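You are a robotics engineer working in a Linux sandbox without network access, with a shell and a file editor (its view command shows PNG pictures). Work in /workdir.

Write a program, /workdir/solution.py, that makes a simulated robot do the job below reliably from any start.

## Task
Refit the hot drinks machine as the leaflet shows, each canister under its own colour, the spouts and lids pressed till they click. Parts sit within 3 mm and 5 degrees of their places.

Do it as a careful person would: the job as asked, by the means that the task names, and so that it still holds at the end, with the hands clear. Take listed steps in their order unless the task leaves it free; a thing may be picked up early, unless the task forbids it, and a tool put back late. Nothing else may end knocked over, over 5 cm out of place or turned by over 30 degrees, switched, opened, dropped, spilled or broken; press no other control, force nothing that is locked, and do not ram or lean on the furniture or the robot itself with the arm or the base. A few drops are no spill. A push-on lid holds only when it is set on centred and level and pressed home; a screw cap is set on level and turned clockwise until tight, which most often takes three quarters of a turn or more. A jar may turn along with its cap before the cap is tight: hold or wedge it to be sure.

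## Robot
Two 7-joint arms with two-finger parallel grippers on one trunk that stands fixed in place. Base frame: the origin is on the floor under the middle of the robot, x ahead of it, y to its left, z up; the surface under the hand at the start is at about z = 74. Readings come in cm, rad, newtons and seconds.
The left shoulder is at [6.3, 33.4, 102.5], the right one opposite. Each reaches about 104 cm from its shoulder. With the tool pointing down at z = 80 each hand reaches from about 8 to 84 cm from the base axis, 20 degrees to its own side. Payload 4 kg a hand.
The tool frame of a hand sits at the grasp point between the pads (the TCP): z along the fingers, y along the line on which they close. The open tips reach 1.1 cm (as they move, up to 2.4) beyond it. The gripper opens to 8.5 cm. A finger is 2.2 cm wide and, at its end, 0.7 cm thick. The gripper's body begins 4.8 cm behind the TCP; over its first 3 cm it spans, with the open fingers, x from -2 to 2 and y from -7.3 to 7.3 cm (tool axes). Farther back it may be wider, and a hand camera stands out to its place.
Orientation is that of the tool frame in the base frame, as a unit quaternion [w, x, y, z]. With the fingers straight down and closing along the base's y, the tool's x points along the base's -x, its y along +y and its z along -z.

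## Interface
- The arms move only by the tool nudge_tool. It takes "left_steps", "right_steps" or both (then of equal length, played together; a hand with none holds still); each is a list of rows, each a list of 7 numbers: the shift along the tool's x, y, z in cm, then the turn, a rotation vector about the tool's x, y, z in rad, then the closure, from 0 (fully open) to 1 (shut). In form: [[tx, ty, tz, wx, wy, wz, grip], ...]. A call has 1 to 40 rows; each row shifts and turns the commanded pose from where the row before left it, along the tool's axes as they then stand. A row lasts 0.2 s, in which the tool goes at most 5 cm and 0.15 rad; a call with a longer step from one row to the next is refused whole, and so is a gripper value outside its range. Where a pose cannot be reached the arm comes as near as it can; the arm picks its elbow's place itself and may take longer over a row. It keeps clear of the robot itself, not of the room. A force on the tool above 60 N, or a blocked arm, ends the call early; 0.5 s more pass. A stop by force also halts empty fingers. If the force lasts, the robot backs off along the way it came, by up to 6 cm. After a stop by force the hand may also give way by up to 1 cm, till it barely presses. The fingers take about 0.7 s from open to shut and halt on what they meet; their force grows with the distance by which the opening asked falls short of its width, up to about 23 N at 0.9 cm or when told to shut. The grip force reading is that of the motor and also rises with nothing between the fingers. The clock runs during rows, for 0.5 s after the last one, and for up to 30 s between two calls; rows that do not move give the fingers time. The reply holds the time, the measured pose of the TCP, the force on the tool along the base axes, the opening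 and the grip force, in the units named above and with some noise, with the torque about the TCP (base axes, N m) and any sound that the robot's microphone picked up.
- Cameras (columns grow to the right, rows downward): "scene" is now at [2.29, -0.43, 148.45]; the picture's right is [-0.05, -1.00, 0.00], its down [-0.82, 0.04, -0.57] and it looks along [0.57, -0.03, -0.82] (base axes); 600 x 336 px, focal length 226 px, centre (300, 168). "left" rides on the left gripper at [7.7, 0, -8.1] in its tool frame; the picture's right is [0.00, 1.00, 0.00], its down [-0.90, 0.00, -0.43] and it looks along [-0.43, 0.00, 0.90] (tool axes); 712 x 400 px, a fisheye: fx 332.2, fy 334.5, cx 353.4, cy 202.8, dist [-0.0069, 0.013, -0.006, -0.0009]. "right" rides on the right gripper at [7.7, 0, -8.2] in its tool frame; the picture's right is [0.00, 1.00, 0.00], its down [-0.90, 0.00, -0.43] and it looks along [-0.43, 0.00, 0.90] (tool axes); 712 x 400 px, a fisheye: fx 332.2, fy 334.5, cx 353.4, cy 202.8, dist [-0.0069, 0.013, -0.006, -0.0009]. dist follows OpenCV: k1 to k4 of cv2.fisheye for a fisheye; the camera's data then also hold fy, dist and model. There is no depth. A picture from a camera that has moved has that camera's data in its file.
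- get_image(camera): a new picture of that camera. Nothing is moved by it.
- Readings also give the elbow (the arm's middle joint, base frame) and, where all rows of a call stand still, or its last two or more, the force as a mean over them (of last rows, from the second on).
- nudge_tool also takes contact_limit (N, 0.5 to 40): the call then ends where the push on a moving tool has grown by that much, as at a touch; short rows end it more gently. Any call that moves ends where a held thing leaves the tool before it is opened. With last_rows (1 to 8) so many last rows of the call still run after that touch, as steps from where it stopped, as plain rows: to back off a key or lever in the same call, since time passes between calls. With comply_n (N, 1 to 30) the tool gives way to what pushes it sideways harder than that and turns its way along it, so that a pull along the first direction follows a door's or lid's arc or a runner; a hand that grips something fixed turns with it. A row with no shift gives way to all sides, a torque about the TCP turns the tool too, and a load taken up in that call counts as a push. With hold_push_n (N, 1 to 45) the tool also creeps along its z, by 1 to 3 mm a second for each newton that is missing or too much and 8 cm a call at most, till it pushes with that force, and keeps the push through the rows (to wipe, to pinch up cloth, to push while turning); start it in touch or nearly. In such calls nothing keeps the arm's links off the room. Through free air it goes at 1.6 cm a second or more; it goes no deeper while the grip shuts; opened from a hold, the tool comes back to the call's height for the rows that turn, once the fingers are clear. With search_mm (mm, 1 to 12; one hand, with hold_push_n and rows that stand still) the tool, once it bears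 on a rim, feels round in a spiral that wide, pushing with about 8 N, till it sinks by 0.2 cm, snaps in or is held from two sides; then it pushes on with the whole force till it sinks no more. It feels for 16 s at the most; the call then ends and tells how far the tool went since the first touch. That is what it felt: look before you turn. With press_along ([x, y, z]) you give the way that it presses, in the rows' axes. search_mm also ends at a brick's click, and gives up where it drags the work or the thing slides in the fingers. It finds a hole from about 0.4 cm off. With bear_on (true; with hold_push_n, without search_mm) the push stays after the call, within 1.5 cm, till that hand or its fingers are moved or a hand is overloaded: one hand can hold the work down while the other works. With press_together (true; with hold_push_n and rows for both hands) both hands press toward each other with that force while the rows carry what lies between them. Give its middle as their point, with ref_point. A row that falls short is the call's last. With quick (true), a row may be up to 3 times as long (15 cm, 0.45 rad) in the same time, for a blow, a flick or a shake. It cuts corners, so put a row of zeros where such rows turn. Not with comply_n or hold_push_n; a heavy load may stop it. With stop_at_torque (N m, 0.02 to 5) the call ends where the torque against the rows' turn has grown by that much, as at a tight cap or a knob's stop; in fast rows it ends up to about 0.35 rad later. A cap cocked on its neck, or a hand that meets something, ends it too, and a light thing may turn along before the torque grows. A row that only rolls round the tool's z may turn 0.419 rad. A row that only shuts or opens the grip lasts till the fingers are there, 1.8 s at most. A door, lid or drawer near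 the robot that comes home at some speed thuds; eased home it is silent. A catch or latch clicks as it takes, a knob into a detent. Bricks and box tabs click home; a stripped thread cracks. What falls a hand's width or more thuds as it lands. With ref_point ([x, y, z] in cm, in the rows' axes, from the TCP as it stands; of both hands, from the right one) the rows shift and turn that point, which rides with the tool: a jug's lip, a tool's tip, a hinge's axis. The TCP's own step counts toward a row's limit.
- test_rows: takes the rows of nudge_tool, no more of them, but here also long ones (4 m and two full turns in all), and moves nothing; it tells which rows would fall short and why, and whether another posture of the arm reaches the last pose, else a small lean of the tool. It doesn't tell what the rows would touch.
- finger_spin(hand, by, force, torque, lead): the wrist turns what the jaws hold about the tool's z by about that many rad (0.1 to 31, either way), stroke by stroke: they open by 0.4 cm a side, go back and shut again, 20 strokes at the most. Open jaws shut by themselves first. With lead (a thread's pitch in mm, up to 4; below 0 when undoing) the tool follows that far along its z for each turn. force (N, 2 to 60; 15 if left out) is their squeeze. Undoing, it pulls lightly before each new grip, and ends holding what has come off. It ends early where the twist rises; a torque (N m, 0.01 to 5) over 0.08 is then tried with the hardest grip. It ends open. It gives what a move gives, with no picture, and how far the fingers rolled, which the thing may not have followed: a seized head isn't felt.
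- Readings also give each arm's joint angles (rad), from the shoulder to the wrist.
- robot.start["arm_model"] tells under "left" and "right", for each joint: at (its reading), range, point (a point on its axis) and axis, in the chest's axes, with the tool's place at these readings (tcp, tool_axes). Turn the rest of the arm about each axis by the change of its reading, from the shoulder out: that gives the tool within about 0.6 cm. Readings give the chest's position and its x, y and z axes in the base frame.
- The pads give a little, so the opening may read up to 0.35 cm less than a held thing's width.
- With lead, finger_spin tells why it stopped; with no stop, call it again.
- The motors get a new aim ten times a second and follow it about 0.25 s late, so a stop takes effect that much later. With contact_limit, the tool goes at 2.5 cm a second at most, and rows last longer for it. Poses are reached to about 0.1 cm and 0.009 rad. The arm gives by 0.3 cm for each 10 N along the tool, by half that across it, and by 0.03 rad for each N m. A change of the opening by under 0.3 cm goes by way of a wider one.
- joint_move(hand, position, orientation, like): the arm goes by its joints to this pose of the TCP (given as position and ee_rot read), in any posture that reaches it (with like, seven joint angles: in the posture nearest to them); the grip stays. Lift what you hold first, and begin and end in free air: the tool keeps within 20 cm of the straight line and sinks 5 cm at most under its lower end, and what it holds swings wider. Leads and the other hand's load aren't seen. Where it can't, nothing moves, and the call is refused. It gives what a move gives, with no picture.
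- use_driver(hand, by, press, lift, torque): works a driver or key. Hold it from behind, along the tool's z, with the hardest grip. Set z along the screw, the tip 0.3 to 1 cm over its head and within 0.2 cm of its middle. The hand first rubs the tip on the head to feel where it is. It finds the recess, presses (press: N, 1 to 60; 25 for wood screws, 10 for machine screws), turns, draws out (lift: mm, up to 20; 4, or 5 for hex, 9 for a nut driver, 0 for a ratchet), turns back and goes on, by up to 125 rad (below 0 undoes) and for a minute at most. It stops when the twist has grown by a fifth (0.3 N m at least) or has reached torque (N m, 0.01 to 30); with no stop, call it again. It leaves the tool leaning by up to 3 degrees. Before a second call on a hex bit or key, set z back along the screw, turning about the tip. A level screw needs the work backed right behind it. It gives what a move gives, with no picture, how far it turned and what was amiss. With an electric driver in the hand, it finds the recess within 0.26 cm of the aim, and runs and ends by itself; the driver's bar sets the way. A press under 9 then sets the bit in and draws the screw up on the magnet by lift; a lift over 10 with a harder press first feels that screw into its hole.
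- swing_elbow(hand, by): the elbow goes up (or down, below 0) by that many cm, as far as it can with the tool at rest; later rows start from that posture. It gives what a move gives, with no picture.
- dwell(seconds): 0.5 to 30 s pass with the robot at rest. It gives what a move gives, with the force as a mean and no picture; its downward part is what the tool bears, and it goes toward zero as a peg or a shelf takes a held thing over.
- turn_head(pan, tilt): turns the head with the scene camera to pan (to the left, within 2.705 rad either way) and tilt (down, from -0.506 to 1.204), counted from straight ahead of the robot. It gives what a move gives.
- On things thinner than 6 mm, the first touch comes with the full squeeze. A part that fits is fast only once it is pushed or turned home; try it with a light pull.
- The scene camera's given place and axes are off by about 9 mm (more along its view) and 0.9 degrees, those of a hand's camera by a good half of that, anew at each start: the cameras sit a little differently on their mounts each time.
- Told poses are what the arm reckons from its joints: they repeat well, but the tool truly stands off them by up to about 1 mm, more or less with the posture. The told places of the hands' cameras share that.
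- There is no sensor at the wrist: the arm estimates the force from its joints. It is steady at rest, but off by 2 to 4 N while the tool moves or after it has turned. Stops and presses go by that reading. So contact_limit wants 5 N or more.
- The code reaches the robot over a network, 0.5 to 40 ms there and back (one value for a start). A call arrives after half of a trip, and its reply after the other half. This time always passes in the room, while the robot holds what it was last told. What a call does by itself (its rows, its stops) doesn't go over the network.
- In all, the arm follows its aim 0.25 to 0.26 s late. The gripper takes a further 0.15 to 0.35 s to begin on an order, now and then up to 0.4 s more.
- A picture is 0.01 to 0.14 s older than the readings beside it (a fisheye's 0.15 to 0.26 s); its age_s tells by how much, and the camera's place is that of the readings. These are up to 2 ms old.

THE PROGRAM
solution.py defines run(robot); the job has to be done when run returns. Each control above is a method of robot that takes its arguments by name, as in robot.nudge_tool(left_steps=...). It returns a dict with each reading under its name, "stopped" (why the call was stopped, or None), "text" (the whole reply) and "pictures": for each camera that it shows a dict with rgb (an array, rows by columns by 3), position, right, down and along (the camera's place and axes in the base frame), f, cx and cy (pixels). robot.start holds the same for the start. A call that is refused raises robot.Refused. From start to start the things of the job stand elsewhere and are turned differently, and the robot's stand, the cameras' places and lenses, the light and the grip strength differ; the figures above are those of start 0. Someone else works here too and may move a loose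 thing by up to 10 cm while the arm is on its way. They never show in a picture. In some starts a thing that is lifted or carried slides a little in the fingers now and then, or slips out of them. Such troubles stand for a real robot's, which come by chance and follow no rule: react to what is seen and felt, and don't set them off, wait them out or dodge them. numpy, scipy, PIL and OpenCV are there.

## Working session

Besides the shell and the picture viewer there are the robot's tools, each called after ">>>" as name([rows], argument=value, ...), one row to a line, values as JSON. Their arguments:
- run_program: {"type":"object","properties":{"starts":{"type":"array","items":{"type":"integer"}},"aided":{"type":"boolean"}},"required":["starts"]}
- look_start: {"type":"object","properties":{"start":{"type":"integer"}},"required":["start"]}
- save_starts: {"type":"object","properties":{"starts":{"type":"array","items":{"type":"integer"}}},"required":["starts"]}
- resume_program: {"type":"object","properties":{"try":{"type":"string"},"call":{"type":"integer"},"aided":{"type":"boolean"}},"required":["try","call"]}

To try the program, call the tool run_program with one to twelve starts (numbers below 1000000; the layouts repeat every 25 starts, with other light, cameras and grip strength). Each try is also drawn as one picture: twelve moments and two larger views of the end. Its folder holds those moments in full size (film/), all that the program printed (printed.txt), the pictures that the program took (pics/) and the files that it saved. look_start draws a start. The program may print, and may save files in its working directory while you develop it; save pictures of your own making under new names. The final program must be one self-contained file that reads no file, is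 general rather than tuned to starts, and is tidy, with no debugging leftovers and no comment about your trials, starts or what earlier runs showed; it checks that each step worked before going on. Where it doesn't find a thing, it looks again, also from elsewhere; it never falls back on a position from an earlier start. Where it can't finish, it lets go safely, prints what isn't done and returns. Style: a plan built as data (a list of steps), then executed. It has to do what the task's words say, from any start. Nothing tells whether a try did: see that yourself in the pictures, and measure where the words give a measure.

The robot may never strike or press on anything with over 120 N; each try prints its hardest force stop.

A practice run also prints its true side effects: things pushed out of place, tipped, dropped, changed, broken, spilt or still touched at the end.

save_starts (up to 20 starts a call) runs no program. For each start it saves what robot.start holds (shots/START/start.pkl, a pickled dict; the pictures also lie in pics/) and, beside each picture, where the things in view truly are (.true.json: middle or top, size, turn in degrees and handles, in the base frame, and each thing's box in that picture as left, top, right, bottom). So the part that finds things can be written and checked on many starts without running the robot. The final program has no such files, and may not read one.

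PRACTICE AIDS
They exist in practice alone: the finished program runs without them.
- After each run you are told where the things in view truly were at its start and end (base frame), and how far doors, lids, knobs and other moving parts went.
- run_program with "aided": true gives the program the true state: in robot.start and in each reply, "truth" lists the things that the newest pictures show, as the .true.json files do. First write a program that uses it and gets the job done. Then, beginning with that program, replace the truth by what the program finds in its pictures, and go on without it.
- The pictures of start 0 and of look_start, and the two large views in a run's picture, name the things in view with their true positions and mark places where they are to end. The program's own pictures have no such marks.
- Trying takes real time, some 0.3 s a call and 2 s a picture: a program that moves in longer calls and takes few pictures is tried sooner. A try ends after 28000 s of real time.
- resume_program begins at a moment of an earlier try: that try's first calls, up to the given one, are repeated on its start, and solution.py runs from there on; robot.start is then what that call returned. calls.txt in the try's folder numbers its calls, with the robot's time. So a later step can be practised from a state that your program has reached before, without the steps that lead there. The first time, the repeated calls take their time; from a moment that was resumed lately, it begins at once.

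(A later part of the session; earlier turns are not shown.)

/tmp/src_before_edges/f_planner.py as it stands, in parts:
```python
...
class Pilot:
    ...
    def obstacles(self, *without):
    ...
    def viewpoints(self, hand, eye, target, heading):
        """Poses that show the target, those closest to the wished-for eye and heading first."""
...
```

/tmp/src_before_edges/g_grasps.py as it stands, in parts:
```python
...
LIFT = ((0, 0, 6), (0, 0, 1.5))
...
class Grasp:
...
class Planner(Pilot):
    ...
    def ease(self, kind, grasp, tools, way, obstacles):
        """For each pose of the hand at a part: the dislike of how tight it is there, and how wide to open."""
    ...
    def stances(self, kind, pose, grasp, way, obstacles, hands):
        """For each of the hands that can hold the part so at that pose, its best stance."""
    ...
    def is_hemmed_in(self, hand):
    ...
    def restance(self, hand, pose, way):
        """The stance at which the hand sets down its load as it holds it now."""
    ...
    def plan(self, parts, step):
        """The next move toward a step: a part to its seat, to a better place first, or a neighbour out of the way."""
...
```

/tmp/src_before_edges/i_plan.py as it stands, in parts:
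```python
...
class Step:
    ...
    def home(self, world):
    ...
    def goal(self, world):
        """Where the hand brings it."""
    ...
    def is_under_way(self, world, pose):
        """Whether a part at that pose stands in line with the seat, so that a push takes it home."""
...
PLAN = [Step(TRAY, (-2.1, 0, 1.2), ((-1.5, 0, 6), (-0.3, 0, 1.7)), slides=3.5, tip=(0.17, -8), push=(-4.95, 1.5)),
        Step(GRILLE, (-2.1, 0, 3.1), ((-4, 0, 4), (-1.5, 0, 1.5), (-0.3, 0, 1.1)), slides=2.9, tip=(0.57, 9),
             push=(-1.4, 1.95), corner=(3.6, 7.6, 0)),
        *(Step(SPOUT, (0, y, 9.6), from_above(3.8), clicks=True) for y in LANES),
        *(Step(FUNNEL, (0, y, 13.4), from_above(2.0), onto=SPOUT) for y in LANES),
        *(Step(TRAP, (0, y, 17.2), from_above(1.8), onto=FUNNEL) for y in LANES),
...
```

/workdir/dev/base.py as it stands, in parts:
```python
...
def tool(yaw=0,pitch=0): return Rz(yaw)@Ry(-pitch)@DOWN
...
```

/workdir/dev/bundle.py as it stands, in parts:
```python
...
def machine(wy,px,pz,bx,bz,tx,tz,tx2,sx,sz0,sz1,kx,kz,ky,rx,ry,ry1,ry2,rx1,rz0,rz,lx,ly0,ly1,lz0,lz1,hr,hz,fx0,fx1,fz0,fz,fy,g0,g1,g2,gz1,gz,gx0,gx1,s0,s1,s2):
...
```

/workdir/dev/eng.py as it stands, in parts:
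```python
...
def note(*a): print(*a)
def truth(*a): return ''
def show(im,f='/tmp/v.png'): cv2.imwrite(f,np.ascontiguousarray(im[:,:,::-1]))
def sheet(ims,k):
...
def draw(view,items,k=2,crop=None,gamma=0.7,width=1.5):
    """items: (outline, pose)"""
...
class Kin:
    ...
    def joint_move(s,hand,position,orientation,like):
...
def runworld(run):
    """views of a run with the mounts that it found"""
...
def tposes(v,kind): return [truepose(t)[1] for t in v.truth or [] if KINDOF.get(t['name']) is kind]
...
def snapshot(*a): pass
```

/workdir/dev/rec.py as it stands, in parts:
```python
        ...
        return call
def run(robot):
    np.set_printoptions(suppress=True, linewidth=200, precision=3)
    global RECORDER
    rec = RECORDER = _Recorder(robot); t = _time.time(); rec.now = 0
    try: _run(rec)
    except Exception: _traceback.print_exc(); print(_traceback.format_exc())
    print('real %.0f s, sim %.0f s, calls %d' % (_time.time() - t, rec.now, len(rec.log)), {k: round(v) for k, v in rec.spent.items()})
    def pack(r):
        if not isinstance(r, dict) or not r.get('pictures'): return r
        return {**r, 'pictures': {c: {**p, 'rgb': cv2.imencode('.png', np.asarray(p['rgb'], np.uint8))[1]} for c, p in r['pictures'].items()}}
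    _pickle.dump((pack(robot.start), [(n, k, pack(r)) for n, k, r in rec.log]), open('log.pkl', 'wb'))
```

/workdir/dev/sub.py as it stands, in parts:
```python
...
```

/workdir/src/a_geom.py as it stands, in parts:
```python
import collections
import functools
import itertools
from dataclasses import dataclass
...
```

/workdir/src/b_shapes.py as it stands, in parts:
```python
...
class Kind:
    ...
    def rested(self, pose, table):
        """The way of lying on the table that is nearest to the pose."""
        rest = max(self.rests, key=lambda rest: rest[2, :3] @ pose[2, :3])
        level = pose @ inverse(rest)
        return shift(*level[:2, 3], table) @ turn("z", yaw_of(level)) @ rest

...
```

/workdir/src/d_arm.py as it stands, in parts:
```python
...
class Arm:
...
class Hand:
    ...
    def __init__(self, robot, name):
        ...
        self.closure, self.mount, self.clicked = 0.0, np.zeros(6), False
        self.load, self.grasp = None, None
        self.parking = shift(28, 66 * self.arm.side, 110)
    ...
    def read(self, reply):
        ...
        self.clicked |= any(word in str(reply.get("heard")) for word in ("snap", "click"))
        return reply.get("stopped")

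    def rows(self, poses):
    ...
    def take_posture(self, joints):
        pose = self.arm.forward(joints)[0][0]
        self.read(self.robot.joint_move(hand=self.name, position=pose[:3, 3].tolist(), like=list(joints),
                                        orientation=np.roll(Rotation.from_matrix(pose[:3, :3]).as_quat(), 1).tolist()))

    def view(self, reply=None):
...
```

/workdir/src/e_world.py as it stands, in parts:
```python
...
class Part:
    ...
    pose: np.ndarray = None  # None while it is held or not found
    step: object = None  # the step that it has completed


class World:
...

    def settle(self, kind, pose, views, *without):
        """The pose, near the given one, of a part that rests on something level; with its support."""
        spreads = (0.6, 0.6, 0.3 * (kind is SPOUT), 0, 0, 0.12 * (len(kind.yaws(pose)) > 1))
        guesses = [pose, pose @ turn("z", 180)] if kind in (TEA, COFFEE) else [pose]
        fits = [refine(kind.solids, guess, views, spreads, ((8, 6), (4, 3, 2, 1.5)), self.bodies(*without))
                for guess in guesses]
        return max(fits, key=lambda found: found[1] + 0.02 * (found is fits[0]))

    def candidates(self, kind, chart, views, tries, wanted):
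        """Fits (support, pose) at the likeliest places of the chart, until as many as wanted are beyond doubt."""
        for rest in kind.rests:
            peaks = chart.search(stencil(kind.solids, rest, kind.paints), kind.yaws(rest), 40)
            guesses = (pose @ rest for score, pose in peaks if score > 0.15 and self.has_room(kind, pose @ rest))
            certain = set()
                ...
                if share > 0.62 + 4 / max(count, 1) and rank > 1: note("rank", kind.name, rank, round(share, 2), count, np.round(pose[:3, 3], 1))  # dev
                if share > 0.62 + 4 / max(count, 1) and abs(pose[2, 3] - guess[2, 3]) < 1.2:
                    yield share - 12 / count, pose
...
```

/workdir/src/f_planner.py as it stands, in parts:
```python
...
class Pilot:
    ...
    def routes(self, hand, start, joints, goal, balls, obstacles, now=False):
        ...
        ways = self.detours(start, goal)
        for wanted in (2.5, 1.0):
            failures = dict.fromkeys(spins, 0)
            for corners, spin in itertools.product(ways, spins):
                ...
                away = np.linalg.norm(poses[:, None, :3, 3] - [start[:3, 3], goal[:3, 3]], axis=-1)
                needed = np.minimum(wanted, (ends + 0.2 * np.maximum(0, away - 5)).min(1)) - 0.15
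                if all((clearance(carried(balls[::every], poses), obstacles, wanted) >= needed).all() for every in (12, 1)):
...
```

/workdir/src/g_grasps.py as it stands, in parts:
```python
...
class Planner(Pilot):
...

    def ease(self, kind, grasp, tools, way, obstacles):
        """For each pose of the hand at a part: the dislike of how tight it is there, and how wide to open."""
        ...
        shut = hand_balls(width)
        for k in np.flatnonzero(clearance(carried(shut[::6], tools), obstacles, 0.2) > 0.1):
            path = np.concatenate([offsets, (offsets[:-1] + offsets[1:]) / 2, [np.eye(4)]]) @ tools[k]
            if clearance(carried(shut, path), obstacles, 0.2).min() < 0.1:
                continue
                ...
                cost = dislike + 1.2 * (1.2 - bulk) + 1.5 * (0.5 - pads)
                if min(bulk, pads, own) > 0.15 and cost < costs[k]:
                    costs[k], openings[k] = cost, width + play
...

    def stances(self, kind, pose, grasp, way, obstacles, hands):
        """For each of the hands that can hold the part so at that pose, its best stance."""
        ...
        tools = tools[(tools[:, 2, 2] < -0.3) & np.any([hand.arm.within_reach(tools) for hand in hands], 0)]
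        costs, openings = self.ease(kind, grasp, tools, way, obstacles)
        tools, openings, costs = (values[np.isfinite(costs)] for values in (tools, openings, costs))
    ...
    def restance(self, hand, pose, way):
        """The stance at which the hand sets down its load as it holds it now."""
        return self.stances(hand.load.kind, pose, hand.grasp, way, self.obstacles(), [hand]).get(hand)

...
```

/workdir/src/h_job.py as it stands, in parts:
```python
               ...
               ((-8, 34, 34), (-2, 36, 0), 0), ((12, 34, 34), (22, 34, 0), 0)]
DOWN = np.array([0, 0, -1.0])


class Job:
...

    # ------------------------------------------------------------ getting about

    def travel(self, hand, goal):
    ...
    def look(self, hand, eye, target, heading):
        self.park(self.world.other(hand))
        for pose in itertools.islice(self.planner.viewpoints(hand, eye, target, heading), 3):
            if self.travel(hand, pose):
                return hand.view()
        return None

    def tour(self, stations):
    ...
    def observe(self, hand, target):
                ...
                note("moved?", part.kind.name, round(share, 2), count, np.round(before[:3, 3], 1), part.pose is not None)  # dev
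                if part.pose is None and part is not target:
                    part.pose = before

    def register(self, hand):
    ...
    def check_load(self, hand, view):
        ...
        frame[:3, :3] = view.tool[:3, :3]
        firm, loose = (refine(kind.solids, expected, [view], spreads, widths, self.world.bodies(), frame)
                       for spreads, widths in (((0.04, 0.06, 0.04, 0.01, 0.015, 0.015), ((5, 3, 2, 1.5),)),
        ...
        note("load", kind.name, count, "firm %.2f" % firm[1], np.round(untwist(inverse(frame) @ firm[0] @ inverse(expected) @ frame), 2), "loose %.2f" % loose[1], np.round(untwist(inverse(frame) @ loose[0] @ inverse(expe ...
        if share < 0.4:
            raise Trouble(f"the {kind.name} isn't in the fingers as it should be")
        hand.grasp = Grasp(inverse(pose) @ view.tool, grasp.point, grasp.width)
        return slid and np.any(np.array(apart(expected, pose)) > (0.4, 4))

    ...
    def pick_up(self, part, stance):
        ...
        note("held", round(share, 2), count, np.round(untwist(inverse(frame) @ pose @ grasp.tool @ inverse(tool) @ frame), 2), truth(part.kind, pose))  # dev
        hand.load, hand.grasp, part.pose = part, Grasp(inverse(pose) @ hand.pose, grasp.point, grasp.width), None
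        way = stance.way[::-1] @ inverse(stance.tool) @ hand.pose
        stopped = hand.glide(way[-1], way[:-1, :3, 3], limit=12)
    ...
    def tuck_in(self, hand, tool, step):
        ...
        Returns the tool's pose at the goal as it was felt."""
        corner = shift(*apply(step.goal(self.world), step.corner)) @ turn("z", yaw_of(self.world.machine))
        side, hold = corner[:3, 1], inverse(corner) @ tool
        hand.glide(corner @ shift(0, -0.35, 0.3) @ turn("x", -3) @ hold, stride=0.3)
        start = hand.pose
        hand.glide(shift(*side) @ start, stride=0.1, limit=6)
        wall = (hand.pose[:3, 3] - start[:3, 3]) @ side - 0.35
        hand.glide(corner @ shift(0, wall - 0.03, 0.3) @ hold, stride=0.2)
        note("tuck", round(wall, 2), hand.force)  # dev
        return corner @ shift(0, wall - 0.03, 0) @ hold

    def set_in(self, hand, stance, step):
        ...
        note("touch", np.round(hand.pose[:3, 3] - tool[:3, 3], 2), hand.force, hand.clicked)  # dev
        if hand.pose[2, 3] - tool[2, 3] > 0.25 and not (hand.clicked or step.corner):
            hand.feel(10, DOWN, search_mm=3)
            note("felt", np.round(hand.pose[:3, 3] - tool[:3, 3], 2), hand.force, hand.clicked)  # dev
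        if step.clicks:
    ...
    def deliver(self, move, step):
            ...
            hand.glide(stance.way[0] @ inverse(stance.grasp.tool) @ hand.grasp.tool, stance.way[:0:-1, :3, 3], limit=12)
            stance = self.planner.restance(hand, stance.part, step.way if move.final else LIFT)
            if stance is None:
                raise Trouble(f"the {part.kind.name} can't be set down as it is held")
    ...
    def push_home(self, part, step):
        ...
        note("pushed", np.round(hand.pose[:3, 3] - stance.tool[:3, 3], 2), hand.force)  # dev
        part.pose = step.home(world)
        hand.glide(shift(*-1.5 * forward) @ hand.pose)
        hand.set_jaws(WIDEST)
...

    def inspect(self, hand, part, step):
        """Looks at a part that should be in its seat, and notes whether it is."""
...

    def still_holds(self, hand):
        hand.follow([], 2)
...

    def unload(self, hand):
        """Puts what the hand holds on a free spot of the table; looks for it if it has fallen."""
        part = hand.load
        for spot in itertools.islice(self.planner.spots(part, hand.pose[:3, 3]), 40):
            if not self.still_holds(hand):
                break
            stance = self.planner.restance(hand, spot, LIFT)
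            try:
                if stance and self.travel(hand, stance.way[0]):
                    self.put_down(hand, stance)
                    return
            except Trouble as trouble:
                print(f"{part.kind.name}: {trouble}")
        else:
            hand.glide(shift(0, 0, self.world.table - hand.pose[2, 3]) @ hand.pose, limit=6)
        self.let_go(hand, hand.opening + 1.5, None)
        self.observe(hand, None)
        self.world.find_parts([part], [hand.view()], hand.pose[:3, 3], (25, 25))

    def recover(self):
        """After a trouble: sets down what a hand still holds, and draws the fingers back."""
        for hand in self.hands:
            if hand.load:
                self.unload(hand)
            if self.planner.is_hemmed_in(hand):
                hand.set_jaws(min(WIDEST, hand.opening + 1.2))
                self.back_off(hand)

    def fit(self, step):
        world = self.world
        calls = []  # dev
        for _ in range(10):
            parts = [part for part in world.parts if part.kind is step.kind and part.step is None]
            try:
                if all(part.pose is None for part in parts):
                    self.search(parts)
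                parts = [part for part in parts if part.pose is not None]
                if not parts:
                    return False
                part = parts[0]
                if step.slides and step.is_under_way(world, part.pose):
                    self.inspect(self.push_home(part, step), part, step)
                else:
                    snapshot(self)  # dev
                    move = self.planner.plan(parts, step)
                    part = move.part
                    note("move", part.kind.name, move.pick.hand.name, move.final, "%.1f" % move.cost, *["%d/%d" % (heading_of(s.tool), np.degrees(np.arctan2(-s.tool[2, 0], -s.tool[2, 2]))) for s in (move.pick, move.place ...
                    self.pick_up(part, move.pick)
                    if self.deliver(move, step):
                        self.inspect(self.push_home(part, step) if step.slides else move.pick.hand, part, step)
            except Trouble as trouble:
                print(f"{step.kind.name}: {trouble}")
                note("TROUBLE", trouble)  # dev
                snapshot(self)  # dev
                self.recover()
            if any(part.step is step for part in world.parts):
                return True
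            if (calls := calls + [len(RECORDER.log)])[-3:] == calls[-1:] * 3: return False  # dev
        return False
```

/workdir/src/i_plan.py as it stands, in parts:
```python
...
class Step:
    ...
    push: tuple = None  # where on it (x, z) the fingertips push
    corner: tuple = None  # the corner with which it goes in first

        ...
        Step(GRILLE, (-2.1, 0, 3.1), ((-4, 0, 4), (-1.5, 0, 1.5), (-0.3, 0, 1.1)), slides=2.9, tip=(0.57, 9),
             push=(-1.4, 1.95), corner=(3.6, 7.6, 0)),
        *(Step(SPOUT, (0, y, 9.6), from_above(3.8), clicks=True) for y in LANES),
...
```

```bash
cd /workdir; grep -h "inspect grille\|inspect drip\|pushed\|tuck" runs/014*/notes.txt | cut -c1-190; dev/py errs.py 014 | grep inspect
```

```text
 136 #64 pushed [ 0.07 -0.01  0.19] [-2.6  0.6  0.2]
 141 #68 inspect drip tray 121 level 0.78 [-0.06 -0.12  0.    0.    0.    0.  ] free 0.94 [-0.17 -0.22 -0.02  0.01  0.02  0.02] ERR -0.17 -0.15 0.02 yaw 1 tilt 0
 167 #86 tuck 0.4 [ 1.1 -4.9  0.3]
 186 #95 pushed [0.41 0.01 0.12] [-5.4  1.1  3.4]
 192 #99 inspect grille 72 level 0.60 [-0.05  0.01  0.    0.    0.    0.01] free 0.65 [ 0.12  0.01 -0.08 -0.01  0.01  0.  ] ERR -0.18 -0.00 0.03 yaw 1 tilt 0
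 156 #68 pushed [0.05 0.09 0.02] [-2.7 -1.8 -1.9]
 162 #72 inspect drip tray 125 level 0.77 [-0.01 -0.05  0.    0.    0.    0.  ] free 0.91 [-0.24 -0.03  0.05 -0.    0.03 -0.  ] ERR -0.04 -0.01 0.04 yaw 0 tilt 0
 190 #91 tuck 0.28 [ 0.9 -1.6 -1. ]
 205 #99 pushed [ 0.09 -0.07  0.06] [-1.7  0.2  0. ]
 210 #103 inspect grille 86 level 0.60 [-0.03  0.05  0.    0.    0.   -0.01] free 0.78 [-0.11 -0.04  0.02  0.02  0.01  0.  ] ERR -0.24 -0.13 0.06 yaw 0 tilt 0
 184 #81 pushed [ 0.02 -0.11 -0.02] [-2.5  0.7 -1.9]
 189 #85 inspect drip tray 125 level 0.73 [-0.01 -0.02  0.    0.    0.    0.  ] free 0.89 [-0.18 -0.04  0.01  0.    0.02  0.  ] ERR -0.12 -0.08 -0.06 yaw 0 tilt 0
 220 #104 tuck 0.39 [-1.3 -3.2 -0.1]
 236 #112 pushed [ 0.17 -0.01  0.14] [-0.4  1.9  0.4]
 241 #116 inspect grille 85 level 0.64 [-0.06  0.01  0.    0.    0.   -0.  ] free 0.66 [-0.05 -0.02  0.04  0.01  0.01  0.  ] ERR -0.13 -0.02 -0.07 yaw -0 tilt 0
 258 #104 pushed [-0.02  0.07 -0.04] [-2.5  0.1  0.3]
 264 #108 inspect drip tray 125 level 0.82 [-0.03  0.09  0.    0.    0.    0.  ] free 0.89 [-0.17  0.09  0.02 -0.    0.02  0.  ] ERR 0.01 -0.01 -0.05 yaw 0 tilt 0
 290 #126 tuck 0.34 [-0.4 -5.1 -0.3]
 308 #135 pushed [0.17 0.04 0.12] [-2.1 -0.2  0.9]
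 313 #139 inspect grille 86 level 0.66 [0.1  0.03 0.   0.   0.   0.  ] free 0.66 [ 0.1   0.05  0.02 -0.    0.   -0.  ] ERR 0.04 0.03 -0.05 yaw 0 tilt 0
 255 #104 pushed [-0.14 -0.   -0.03] [-1.6 -0.5  0.7]
 260 #108 inspect drip tray 85 level 0.85 [-0.    0.02  0.    0.    0.   -0.  ] free 0.95 [ 0.31  0.01 -0.17  0.   -0.06  0.  ] ERR 0.01 0.06 0.01 yaw -0 tilt 0
 351 #150 tuck -0.36 [-1.2  1.2  3.7]
 399 #181 tuck 0.25 [-1.7  3.2  1.5]
 414 #189 pushed [0.72 0.05 0.21] [-4.4 -3.   3.9]
 419 #193 inspect grille 84 level 0.63 [ 0.15  0.18  0.    0.    0.   -0.  ] free 0.72 [ 0.07  0.08  0.03  0.03 -0.01  0.02] ERR 0.06 0.01 0.01 yaw -0 tilt 0
 135 #64 pushed [ 0.1   0.07 -0.15] [-0.7  0.4  0.7]
 140 #68 inspect drip tray 125 level 0.79 [-0.01 -0.1   0.    0.    0.   -0.  ] free 0.94 [-0.08 -0.19 -0.03  0.01  0.02  0.01] ERR -0.03 0.06 0.01 yaw 0 tilt 0
 170 #87 tuck 0.35 [ 0.3 -4.9 -0.2]
 186 #95 pushed [ 0.42 -0.02  0.18] [-1.   0.2 -0.1]
 191 #99 inspect grille 84 level 0.62 [0.02 0.02 0.   0.   0.   0.  ] free 0.66 [ 0.03 -0.    0.04  0.01  0.01  0.  ] ERR -0.10 0.07 0.01 yaw 0 tilt 0
 175 #71 pushed [0.15 0.11 0.08] [-0.5  0.1 -0.9]
 181 #75 inspect drip tray 123 level 0.76 [-0.05  0.07  0.    0.    0.    0.  ] free 0.92 [-0.15 -0.04 -0.01  0.01  0.02  0.02] ERR -0.23 -0.12 0.04 yaw 1 tilt 0
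 210 #94 tuck 0.24 [ 0.4 -1.5 -0.2]
 226 #102 pushed [0.54 0.06 0.15] [-3.1 -1.6  2.8]
 231 #106 inspect grille 72 level 0.58 [0.05 0.11 0.   0.   0.   0.  ] free 0.74 [-0.02  0.29  0.08 -0.03  0.03 -0.02] ERR -0.19 0.25 0.13 yaw -1 tilt 0
chute  inspect  n 12 med -0.05 -0.01  0.02 | p95  0.13  0.11  0.07 | max  0.15  0.11  0.07  2.00 | share  0.83  0.86 | gain  0.00  0.06
coffee inspect  n  6 med -0.06  0.01  0.07 | p95  0.14  0.13  0.10 | max  0.14  0.14  0.10  0.00 | share  0.84  0.87 | gain  0.01  0.10
drip   inspect  n  7 med -0.04 -0.01  0.01 | p95  0.21  0.14  0.06 | max  0.23  0.15  0.06  1.00 | share  0.89  0.92 | gain  0.15  0.16
funnel inspect  n 12 med -0.06  0.01  0.02 | p95  0.09  0.07  0.07 | max  0.10  0.08  0.07  0.00 | share  0.73  0.94 | gain  0.01  0.08
grille inspect  n  7 med -0.13  0.01  0.01 | p95  0.22  0.21  0.11 | max  0.24  0.25  0.13  1.00 | share  0.65  0.66 | gain  0.05  0.18
lid    inspect  n 12 med  0.01  0.02 -0.03 | p95  0.24  0.11  0.12 | max  0.25  0.12  0.12  1.00 | share  0.78  0.86 | gain  0.01  0.05
spout  inspect  n 13 med -0.03  0.03  0.01 | p95  0.13  0.06  0.07 | max  0.16  0.06  0.07  0.00 | share  0.78  0.84 | gain -0.01  0.03
steam  inspect  n 12 med  0.03  0.01  0.02 | p95  0.10  0.07  0.07 | max  0.10  0.08  0.07  0.00 | share  0.86  0.91 | gain  0.00  0.01
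tea    inspect  n  6 med -0.04  0.01  0.07 | p95  0.10  0.10  0.10 | max  0.11  0.10  0.10  1.00 | share  0.85  0.88 | gain  0.04  0.10
```

```bash
cd /workdir; cat > /tmp/q7.py <<'EOF'
from eng import *
ims=[]
for run,calls in (('014_start25',(68,99)),('014_start43',(75,106))):
    W,V=runworld(run); V={v.call:v for v in V}
    for c,K in zip(calls,(TRAY,GRILLE)):
        v=V[c]; P=tposes(v,K)[0]; bodies=[(MACHINE,W.machine)]+([(TRAY.solids,W.machine@shift(-2.1,0,1.2))] if K is GRILLE else [])
        P,s,n=refine(K.solids,P,[v],(.3,.3,0,0,0,.04),((12,8,5),(3,2,1.5)),bodies); print(s,n,np.round(untwist(inverse(W.machine)@P),2))
        ims.append(draw(v,[(Outline(K.solids,P,v,bodies),P)],k=3,crop=750,gamma=.55))
show(sheet(ims,2))
EOF
dev/py /tmp/q7.py
```

```text
0.8534173468124555 125 [-2.04 -0.09  1.14  0.    0.    3.14]
0.6139987895597668 82 [-2.08  0.07  3.04 -0.   -0.   -3.12]
0.8630934732249357 125 [-1.97  0.16  1.12 -0.   -0.   -3.14]
0.5841301816406353 84 [-1.88  0.06  3.02  0.    0.    0.01]
```

View /tmp/v.png

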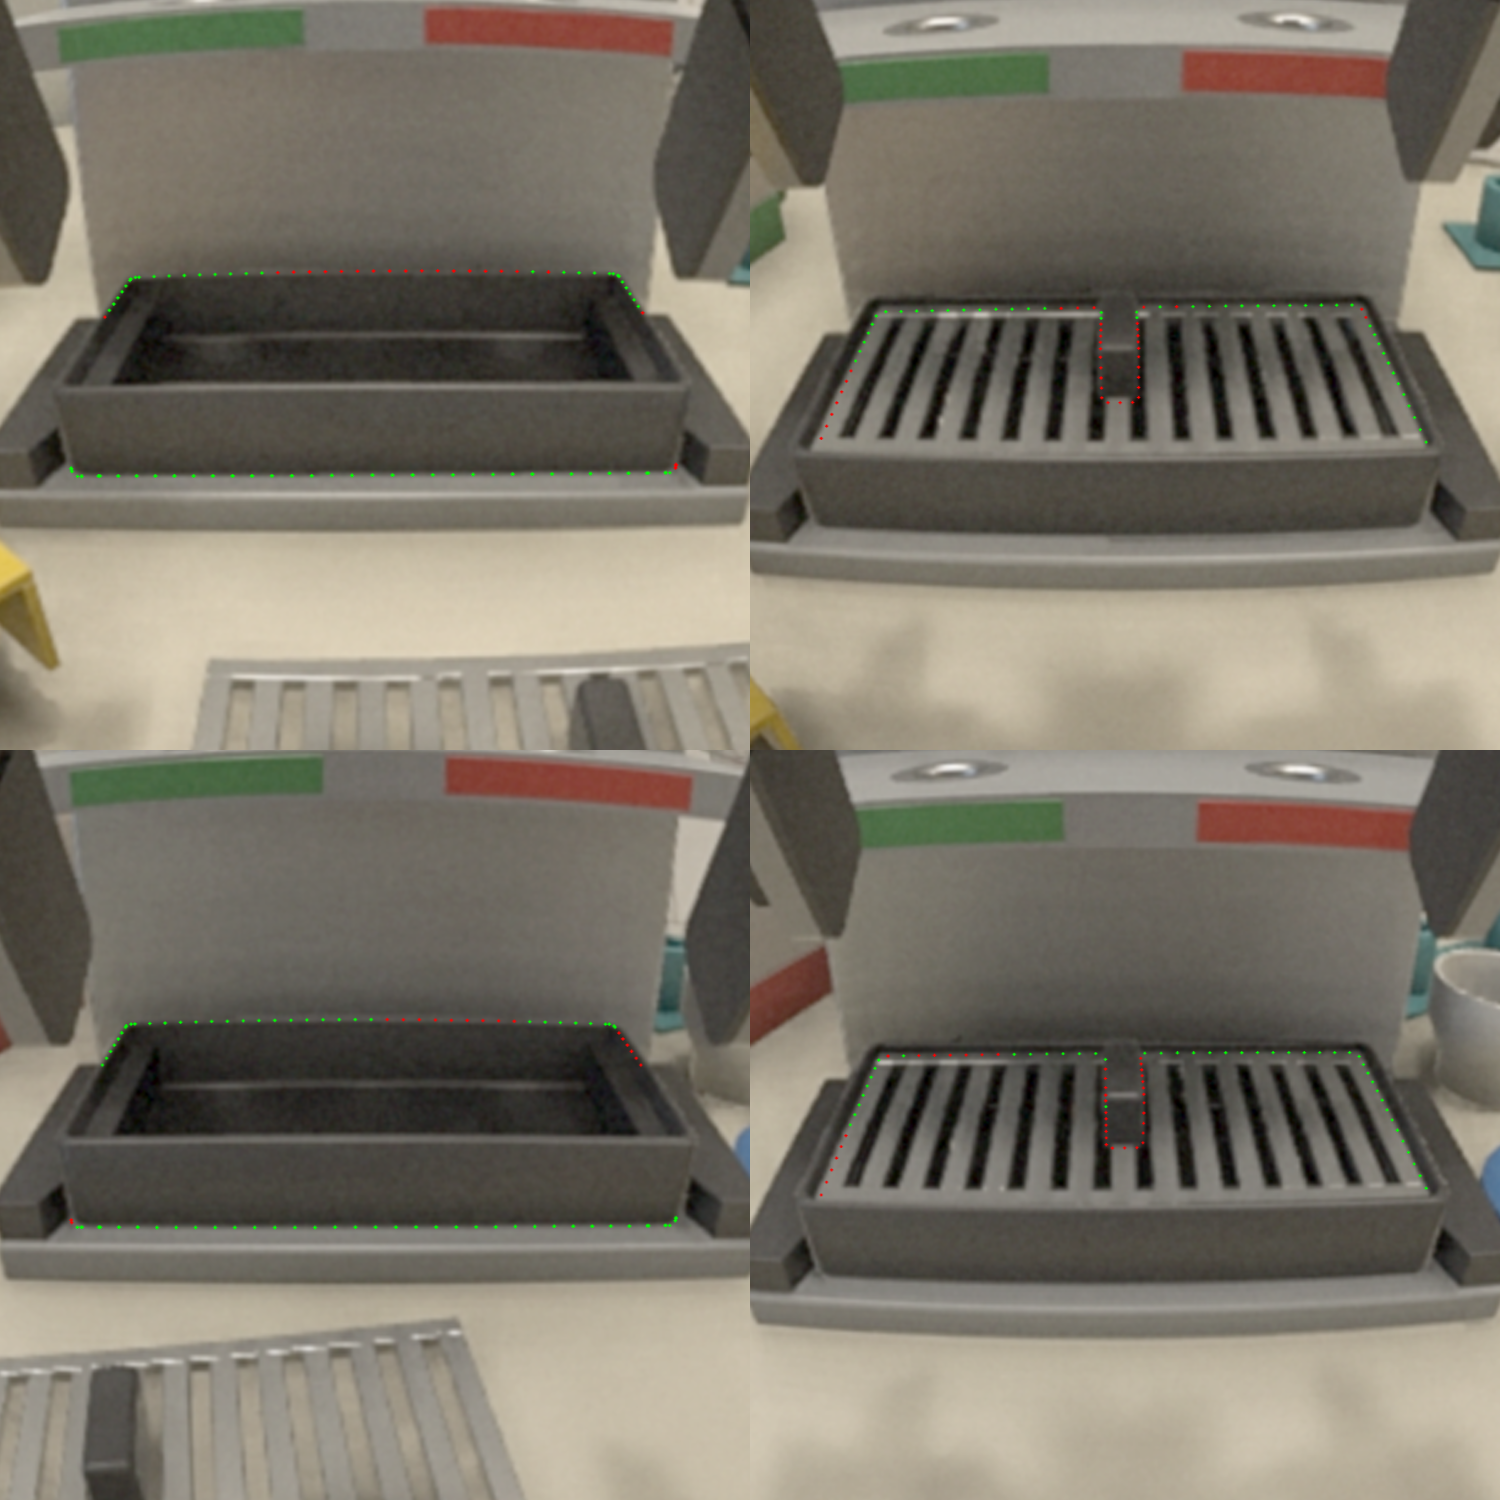

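```bash
cd /workdir; cp -r src /tmp/src_c6; cat > /tmp/ed.py <<'EOF'
from sub import *
# rested
sub('b','''        rest = max(self.rests, key=lambda rest: rest[2, :3] @ pose[2, :3])
''','''        rest = max((rest @ symmetry for rest in self.rests for symmetry in self.symmetries),
                   key=lambda rest: rest[2, :3] @ pose[2, :3])
''')
# out of reach, refused postures
sub('d','''        return reply.get("stopped")
''','''        return reply.get("stopped") or ("out of reach" if "out of reach" in reply.get("text", "") else None)
''')
sub('d','''        self.read(self.robot.joint_move(hand=self.name, position=pose[:3, 3].tolist(), like=list(joints),
                                        orientation=np.roll(Rotation.from_matrix(pose[:3, :3]).as_quat(), 1).tolist()))
''','''        with contextlib.suppress(self.robot.Refused):
            self.read(self.robot.joint_move(hand=self.name, position=pose[:3, 3].tolist(), like=list(joints),
                                            orientation=np.roll(Rotation.from_matrix(pose[:3, :3]).as_quat(), 1).tolist()))
''')
sub('a','import collections\n','import collections\nimport contextlib\n')
sub('d','self.load, self.grasp = None, None','self.load, self.grasp, self.source = None, None, None  # the part held, how, and where it stood')
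# settle
between('e','    def settle(','    def candidates(','''    def settle(self, kind, pose, views, *without):
        """The pose, near the given one, of a part that rests on something level; with its support."""
        if kind is SPOUT and pose[2, 2] > 0.95 and pose[2, 3] < self.table + 1:
            nested = any(part.kind is HOLDER and part.pose is not None and HOLDER.encloses(inverse(part.pose) @ pose, SPOUT)
                         for part in self.parts)
            pose = shift(*pose[:2, 3], self.table + 0.5 * nested)
        spreads = (0.6, 0.6, 0, 0, 0, 0.12 * (len(kind.yaws(pose)) > 1))
        guesses = [pose, pose @ turn("z", 180)] if kind in (TEA, COFFEE) else [pose]
        fits = [refine(kind.solids, guess, views, spreads, ((8, 6), (4, 3, 2, 1.5)), self.bodies(*without))
                for guess in guesses]
        return max(fits, key=lambda found: (found[1] - 0.5) * found[2] + 3 * (found is fits[0]))

''')
sub('e',' and abs(pose[2, 3] - guess[2, 3]) < 1.2:',':')
# routes: more lenient when the hand is there
sub('f','''        for wanted in (2.5, 1.0):
''','''        for wanted, at_ends in ((2.5, 2.5), (1.0, 1.0), (0.8, 0.15))[:3 if now else 2]:
''')
sub('f','(ends + 0.2 * np.maximum(0, away - 5)).min(1)) - 0.15','(np.minimum(ends, at_ends) + 0.2 * np.maximum(0, away - 5)).min(1)) - 0.15')
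# margins
sub('g','def ease(self, kind, grasp, tools, way, obstacles):','def ease(self, kind, grasp, tools, way, obstacles, margin):')
sub('g','obstacles, 0.2) > 0.1):','obstacles, 0.2) > margin - 0.05):')
sub('g','obstacles, 0.2).min() < 0.1:','obstacles, 0.2).min() < margin - 0.05:')
sub('g','if min(bulk, pads, own) > 0.15 and','if min(bulk, pads, own) > margin and')
sub('g','def stances(self, kind, pose, grasp, way, obstacles, hands):','def stances(self, kind, pose, grasp, way, obstacles, hands, margin=0.15):')
sub('g','self.ease(kind, grasp, tools, way, obstacles)','self.ease(kind, grasp, tools, way, obstacles, margin)')
sub('g','way, self.obstacles(), [hand]).get(hand)','way, self.obstacles(), [hand], -0.05).get(hand)')
# job
sub('h','''        self.park(self.world.other(hand))
        for pose in itertools.islice(self.planner.viewpoints(hand, eye, target, heading), 3):
            if self.travel(hand, pose):
                return hand.view()
        return None
''','''        """The view from the eye or a place near it; None if the hand can't get there."""
        with self.reporting("looking round"):
            self.park(self.world.other(hand))
            for pose in itertools.islice(self.planner.viewpoints(hand, eye, target, heading), 3):
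                if self.travel(hand, pose):
                    return hand.view()
        return None
''')
sub('h','''    # ------------------------------------------------------------ getting about
''','''    @contextlib.contextmanager
    def reporting(self, doing):
        """Tells of a trouble instead of ending on it."""
        try:
            yield
        except (Trouble, self.robot.Refused) as trouble:
            print(f"{doing}: {trouble}")
            note("TROUBLE", trouble)  # dev
            self.world.machine is not None and snapshot(self)  # dev

    # ------------------------------------------------------------ getting about
''')
sub('h','''                if part.pose is None and part is not target:
                    part.pose = before
''','''                if part.pose is None and (part is not target or share > 0.35):
                    part.pose = pose if part is target else before
''')
between('h','        firm, loose = (refine(kind.solids, expected','        if share < 0.4:\n            raise Trouble(f"the {kind.name} isn','''        bodies = self.world.bodies()
        fits = [refine(kind.solids, shift(0, 0, -sag) @ expected, [view], (0.04, 0.06, 0.04, 0.01, 0.015, 0.015),
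                       ((5, 3, 2, 1.5),), bodies, frame) for sag in (0, 0.3, 0.6)]
        fits.append(refine(kind.solids, expected, [view], (0.5, 0.1, 0.5, 0.04, 0.15, 0.06),
                           ((22, 16, 11), (8, 5, 3), (2, 1.5)), bodies, frame))
        pose, share, count = fits[np.argmax([share for _, share, _ in fits] - np.array([0, 0.08, 0.14, 0.25]))]
        note("load", kind.name, count, "firm %.2f" % fits[0][1], "sag %.2f %.2f" % (fits[1][1], fits[2][1]), "loose %.2f" % fits[3][1], np.round(untwist(inverse(frame) @ pose @ inverse(expected) @ frame), 2), truth(kind, pose))  # dev
''')
sub('h','''        return slid and np.any(np.array(apart(expected, pose)) > (0.4, 4))''','''        return np.any(np.array(apart(expected, pose)) > (0.45, 4))''')
sub('h','''        hand.load, hand.grasp, part.pose = part, Grasp(inverse(pose) @ hand.pose, grasp.point, grasp.width), None
''','''        hand.load, hand.grasp, hand.source = part, Grasp(inverse(pose) @ hand.pose, grasp.point, grasp.width), pose
        part.pose = None
''')
sub('h','''        corner = shift(*apply(step.goal(self.world), step.corner)) @ turn("z", yaw_of(self.world.machine))
        side, hold = corner[:3, 1], inverse(corner) @ tool
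        hand.glide(corner @ shift(0, -0.35, 0.3) @ turn("x", -3) @ hold, stride=0.3)
        start = hand.pose
        hand.glide(shift(*side) @ start, stride=0.1, limit=6)
        wall = (hand.pose[:3, 3] - start[:3, 3]) @ side - 0.35
        hand.glide(corner @ shift(0, wall - 0.03, 0.3) @ hold, stride=0.2)
        note("tuck", round(wall, 2), hand.force)  # dev
        return corner @ shift(0, wall - 0.03, 0) @ hold
''','''        side, (x, y) = hand.arm.side, step.corner
        corner = shift(*apply(step.goal(self.world), (x, side * y, 0))) @ turn("z", yaw_of(self.world.machine))
        outward, hold = side * corner[:3, 1], inverse(corner) @ tool
        hand.glide(corner @ shift(0, -0.35 * side, 0.3) @ turn("x", -3 * side) @ hold, stride=0.3)
        start = hand.pose
        hand.glide(shift(*outward) @ start, stride=0.1, limit=6)
        wall = side * ((hand.pose[:3, 3] - start[:3, 3]) @ outward - 0.38)
        hand.glide(corner @ shift(0, wall, 0.3) @ hold, stride=0.2)
        note("tuck", round(wall, 2), hand.force)  # dev
        return corner @ shift(0, wall, 0) @ hold
''')
sub('i','corner=(3.6, 7.6, 0)','corner=(3.6, 7.6)')
sub('i','# the corner with which it goes in first','# the corner (x, y to either side) with which it goes in first')
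sub('h','''        if hand.pose[2, 3] - tool[2, 3] > 0.25 and not (hand.clicked or step.corner):
            hand.feel(10, DOWN, search_mm=3)
''','''        if (step.clicks or hand.pose[2, 3] - tool[2, 3] > 0.25) and not (hand.clicked or step.corner):
            hand.feel(16 if step.clicks else 10, DOWN, search_mm=3)
''')
sub('h','''            stance = self.planner.restance(hand, stance.part, step.way if move.final else LIFT)
''','''            self.planner.failures.append((hand.name, stance.tool))
            stance = self.planner.restance(hand, stance.part, step.way if move.final else LIFT)
''')
between('h','    def inspect(','    def still_holds(','''    def inspect(self, view, part, step):
        """Finds a part that should be in its seat in the view, and notes whether it is; a hidden one stays as it is."""
        kind, others = part.kind, self.world.bodies(part)
        widths, spin = ((12, 8, 5), (3, 2, 1.5)), 0.04 * bool(kind.folds)
        level = refine(kind.solids, part.pose, [view], (0.3, 0.3, 0.03, 0, 0, spin), widths, others)
        free = refine(kind.solids, level[0], [view], (0.4, 0.4, 0.4, 0.1, 0.1, spin), widths, others)
        pose, share, count = free if free[1] > level[1] + 0.2 else level
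        distance, angle = kind.misfit(pose, step.home(self.world))
        note("inspect" if part.step is None else "review", kind.name, count, "level %.2f" % level[1], np.round(untwist(inverse(step.home(self.world)) @ level[0]), 2), "free %.2f" % free[1], np.round(untwist(inverse(step.home(self.world)) @ free[0]), 2), truth(kind, pose))  # dev
        if count > 40 or part.step is None:
            part.pose = pose if share > 0.4 else None
            part.step = step if share > 0.4 and distance < 0.4 and angle < 4.5 else None

''')
between('h','    def unload(','    def recover(','''    def unload(self, hand):
        """Puts what the hand holds back, or on another free spot of the table; looks for it if it has fallen."""
        world, part = self.world, hand.load
        spots = [hand.source] * bool(hand.source[2, 3] < world.table + 5)
        for spot in itertools.chain(spots, itertools.islice(self.planner.spots(part, hand.pose[:3, 3]), 40)):
            stance = self.planner.restance(hand, spot, LIFT)
            if stance:
                if not self.still_holds(hand):
                    break
                with self.reporting(part.kind.name):
                    if self.travel(hand, stance.way[0]):
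                        self.put_down(hand, stance)
                if hand.load is None:
                    return
        if self.still_holds(hand):
            hand.glide(shift(0, 0, world.table - hand.pose[2, 3]) @ hand.pose, limit=6)
        self.let_go(hand, hand.opening + 1.5 + hand.grasp.width * (hand.opening < 0.1), None)
        world.find_parts([part], [hand.view()], hand.pose[:3, 3], (25, 25))

''')
between('h','    def recover(',None,'''    def recover(self):
        """After a trouble: sets down what a hand still holds, and draws the fingers back."""
        for hand in self.hands:
            with self.reporting("letting go"):
                if hand.load:
                    self.unload(hand)
                if self.planner.is_hemmed_in(hand):
                    hand.set_jaws(min(WIDEST, hand.opening + 1.2))
                    self.back_off(hand)

    # ------------------------------------------------------------ the steps

    def is_done(self, step):
        return any(part.step is step for part in self.world.parts)

    def advance(self, step):
        """Makes one move toward the step."""
        world = self.world
        parts = [part for part in world.parts if part.kind is step.kind and part.step is None]
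        if all(part.pose is None for part in parts):
            self.search(parts)
        parts = [part for part in parts if part.pose is not None]
        if not parts:
            raise Trouble("it is nowhere to be seen")
        part, hand = parts[0], None
        if part.pushes > 1 or not (step.slides and step.is_under_way(world, part.pose)):
            snapshot(self)  # dev
            move = self.planner.plan(parts, step)
            part, hand = move.part, move.pick.hand
            note("move", part.kind.name, move.pick.hand.name, move.final, "%.1f" % move.cost, *["%d/%d" % (heading_of(s.tool), np.degrees(np.arctan2(-s.tool[2, 0], -s.tool[2, 2]))) for s in (move.pick, move.place)], move.pick.grasp.width, move.pick.opening, move.place.opening)  # dev
            self.pick_up(part, move.pick)
            part.pushes = 0
            if not self.deliver(move, step):
                return
        if step.slides:
            hand = self.push_home(part, step)
        self.inspect(self.register(hand), part, step)

    def fit(self, step):
        for _ in range(MOVES):
            with self.reporting(step.kind.name):
                self.advance(step)
                if self.is_done(step):
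                    return
                continue
            self.recover()
        raise Trouble(f"the {step.kind.name} can't be fitted")

    def review(self):
        """Looks over the finished machine from the front."""
        machine = self.world.machine
        for hand in sorted(self.hands, key=lambda hand: hand.arm.side * machine[1, 3]):
            if self.look(hand, *apply(machine, [(-24, 0, 32), (0, 0, 15)]), yaw_of(machine)):
                view = self.register(hand)
                for part in [part for part in self.world.parts if part.step]:
                    self.inspect(view, part, part.step)
                return

    def withdraw(self):
        """Leaves both hands empty and clear of everything."""
        if self.world.machine is not None:
            if any(hand.load for hand in self.hands):
                self.recover()
            for hand in self.hands:
                with self.reporting("withdrawing"):
                    self.park(hand)
''')
sub('h','DOWN = np.array([0, 0, -1.0])\n','DOWN = np.array([0, 0, -1.0])\nMOVES = 10  # the most that one step may take\n')
sub('h','''        part.pose = step.home(world)
''','''        part.pose, part.pushes = step.home(world), part.pushes + 1
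''')
sub('e','''    step: object = None  # the step that it has completed
''','''    step: object = None  # the step that it has completed
    pushes: int = 0  # since it was last set down
''')
between('i','def run(robot):',None,'''def run(robot):
    job = Job(robot, PLAN)
    with job.reporting("giving up"):
        job.survey()
        for step in PLAN:
            job.fit(step)
        job.review()
    job.withdraw()
    for step in PLAN:
        if not job.is_done(step):
            print(f"not done: the {step.kind.name} at {step.seat} in the machine's frame")
''')
EOF
dev/py /tmp/ed.py; cat build.py; cat dev/plantest.py; python3 build.py
```

```text
import glob,sys,re
final=len(sys.argv)>1 and sys.argv[1]=='final'
text='\n\n'.join(open(f).read().rstrip('\n')+'\n' for f in sorted(glob.glob('/workdir/src/[a-z]_*.py')))
if final: text=''.join(l for l in text.splitlines(True) if not l.rstrip().endswith('# dev'))
else: text+=open('/workdir/dev/rec.py').read()
open('/workdir/solution.py','w').write(text); compile(text,'solution.py','exec'); print(len(text.splitlines()),'lines')
from eng import *
import time
M=pickle.load(open('machines.pkl','rb'))
def trueworld(s):
    start=pickle.load(open(f'/workdir/shots/{s}/start.pkl','rb')); K=Kin(start); hands=[Hand(K,h) for h in HANDS]
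    T=[truepose(t) for t in shottruth(s)]; W=World(hands,[k for k,p in T]); W.machine=shift(*M[s])
    for part,(k,p) in zip(W.parts,T): part.pose=p
    W.mark_out()
    return W
def desc(st): return '%d/%d'%(heading_of(st.tool),np.degrees(np.arctan2(-st.tool[2,0],-st.tool[2,2])))
def run1(s):
    W=trueworld(s); P=Planner(W); out=[f'{s}:']; t0=time.time()
    for step in PLAN:
        for k in range(4):
            parts=[p for p in W.loose if p.kind is step.kind]; t=time.time()
            try: m=P.plan(parts,step)
            except Trouble as e: out.append(f'FAIL({step.kind.name})'); parts[0].pose=step.goal(W); parts[0].step=step; break
            m.part.pose=m.place.part
            if VERBOSE or m.cost>4.5 or not m.final or time.time()-t>10: out.append(f"{'' if m.final else 'ASIDE '}{m.part.kind.name[:5]} {m.pick.hand.name[0]} {desc(m.pick)}>{desc(m.place)} w{m.pick.grasp.width} g{m.pick.grasp.cost:.1f} c{m.cost:.1f} {time.time()-t:.0f}s;")
            if m.final: m.part.step=step; m.part.pose=m.part.pose if not step.slides else W.machine@shift(*step.seat); break
    return ' '.join(out)+f' [{time.time()-t0:.0f}s]'
VERBOSE='-v' in sys.argv
if __name__=='__main__':
    from multiprocessing import Pool
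    for o in Pool(2).imap(run1,[int(a) for a in sys.argv[1:] if a!='-v'] or range(25)): print(o,flush=True)
1899 lines
```

```bash
cd /workdir; python3 build.py; wc -l solution.py src/*.py; ls dev runs | head -80
```

```text
1899 lines
  1899 solution.py
   197 src/a_geom.py
   185 src/b_shapes.py
   283 src/c_vision.py
   192 src/d_arm.py
   128 src/e_world.py
   107 src/f_planner.py
   258 src/g_grasps.py
   427 src/h_job.py
    59 src/i_plan.py
  3735 total
dev:
ba.py
base.py
bundle.pkl
bundle.py
cal0.pkl
cal0b.pkl
cal0c.pkl
cal_010_start1.pkl
cal_011_start17.pkl
cal_011_start18.pkl
cal_011_start2.pkl
cal_011_start20.pkl
cal_011_start22.pkl
cal_011_start4.pkl
cal_011_start5.pkl
cal_011_start7.pkl
cal_011_start8.pkl
cal_011_start9.pkl
calls.py
cam.py
ch.py
coarse.py
det.py
dims.py
e1.py
eng.py
errs.py
fitm.py
fitp.py
kinsurvey.py
loads
loadtest.py
machines.pkl
mkloads.py
pics.py
plantest.py
prep.py
py
rd.py
rec.py
slides.py
sub.py
surveys
t.py
verdict.py

runs:
002_start1
004_start0
005_start0
006_start0
007_start0
008_start0
009_start0
010_start1
010_start18
010_start7
011_start17
011_start18
011_start2
011_start20
011_start22
011_start4
011_start5
011_start7
011_start8
011_start9
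012_start0
012_start2
013_start0
013_start16
013_start3
013_start6
014_start25
014_start29
014_start30
014_start31
014_start32
014_start33
```

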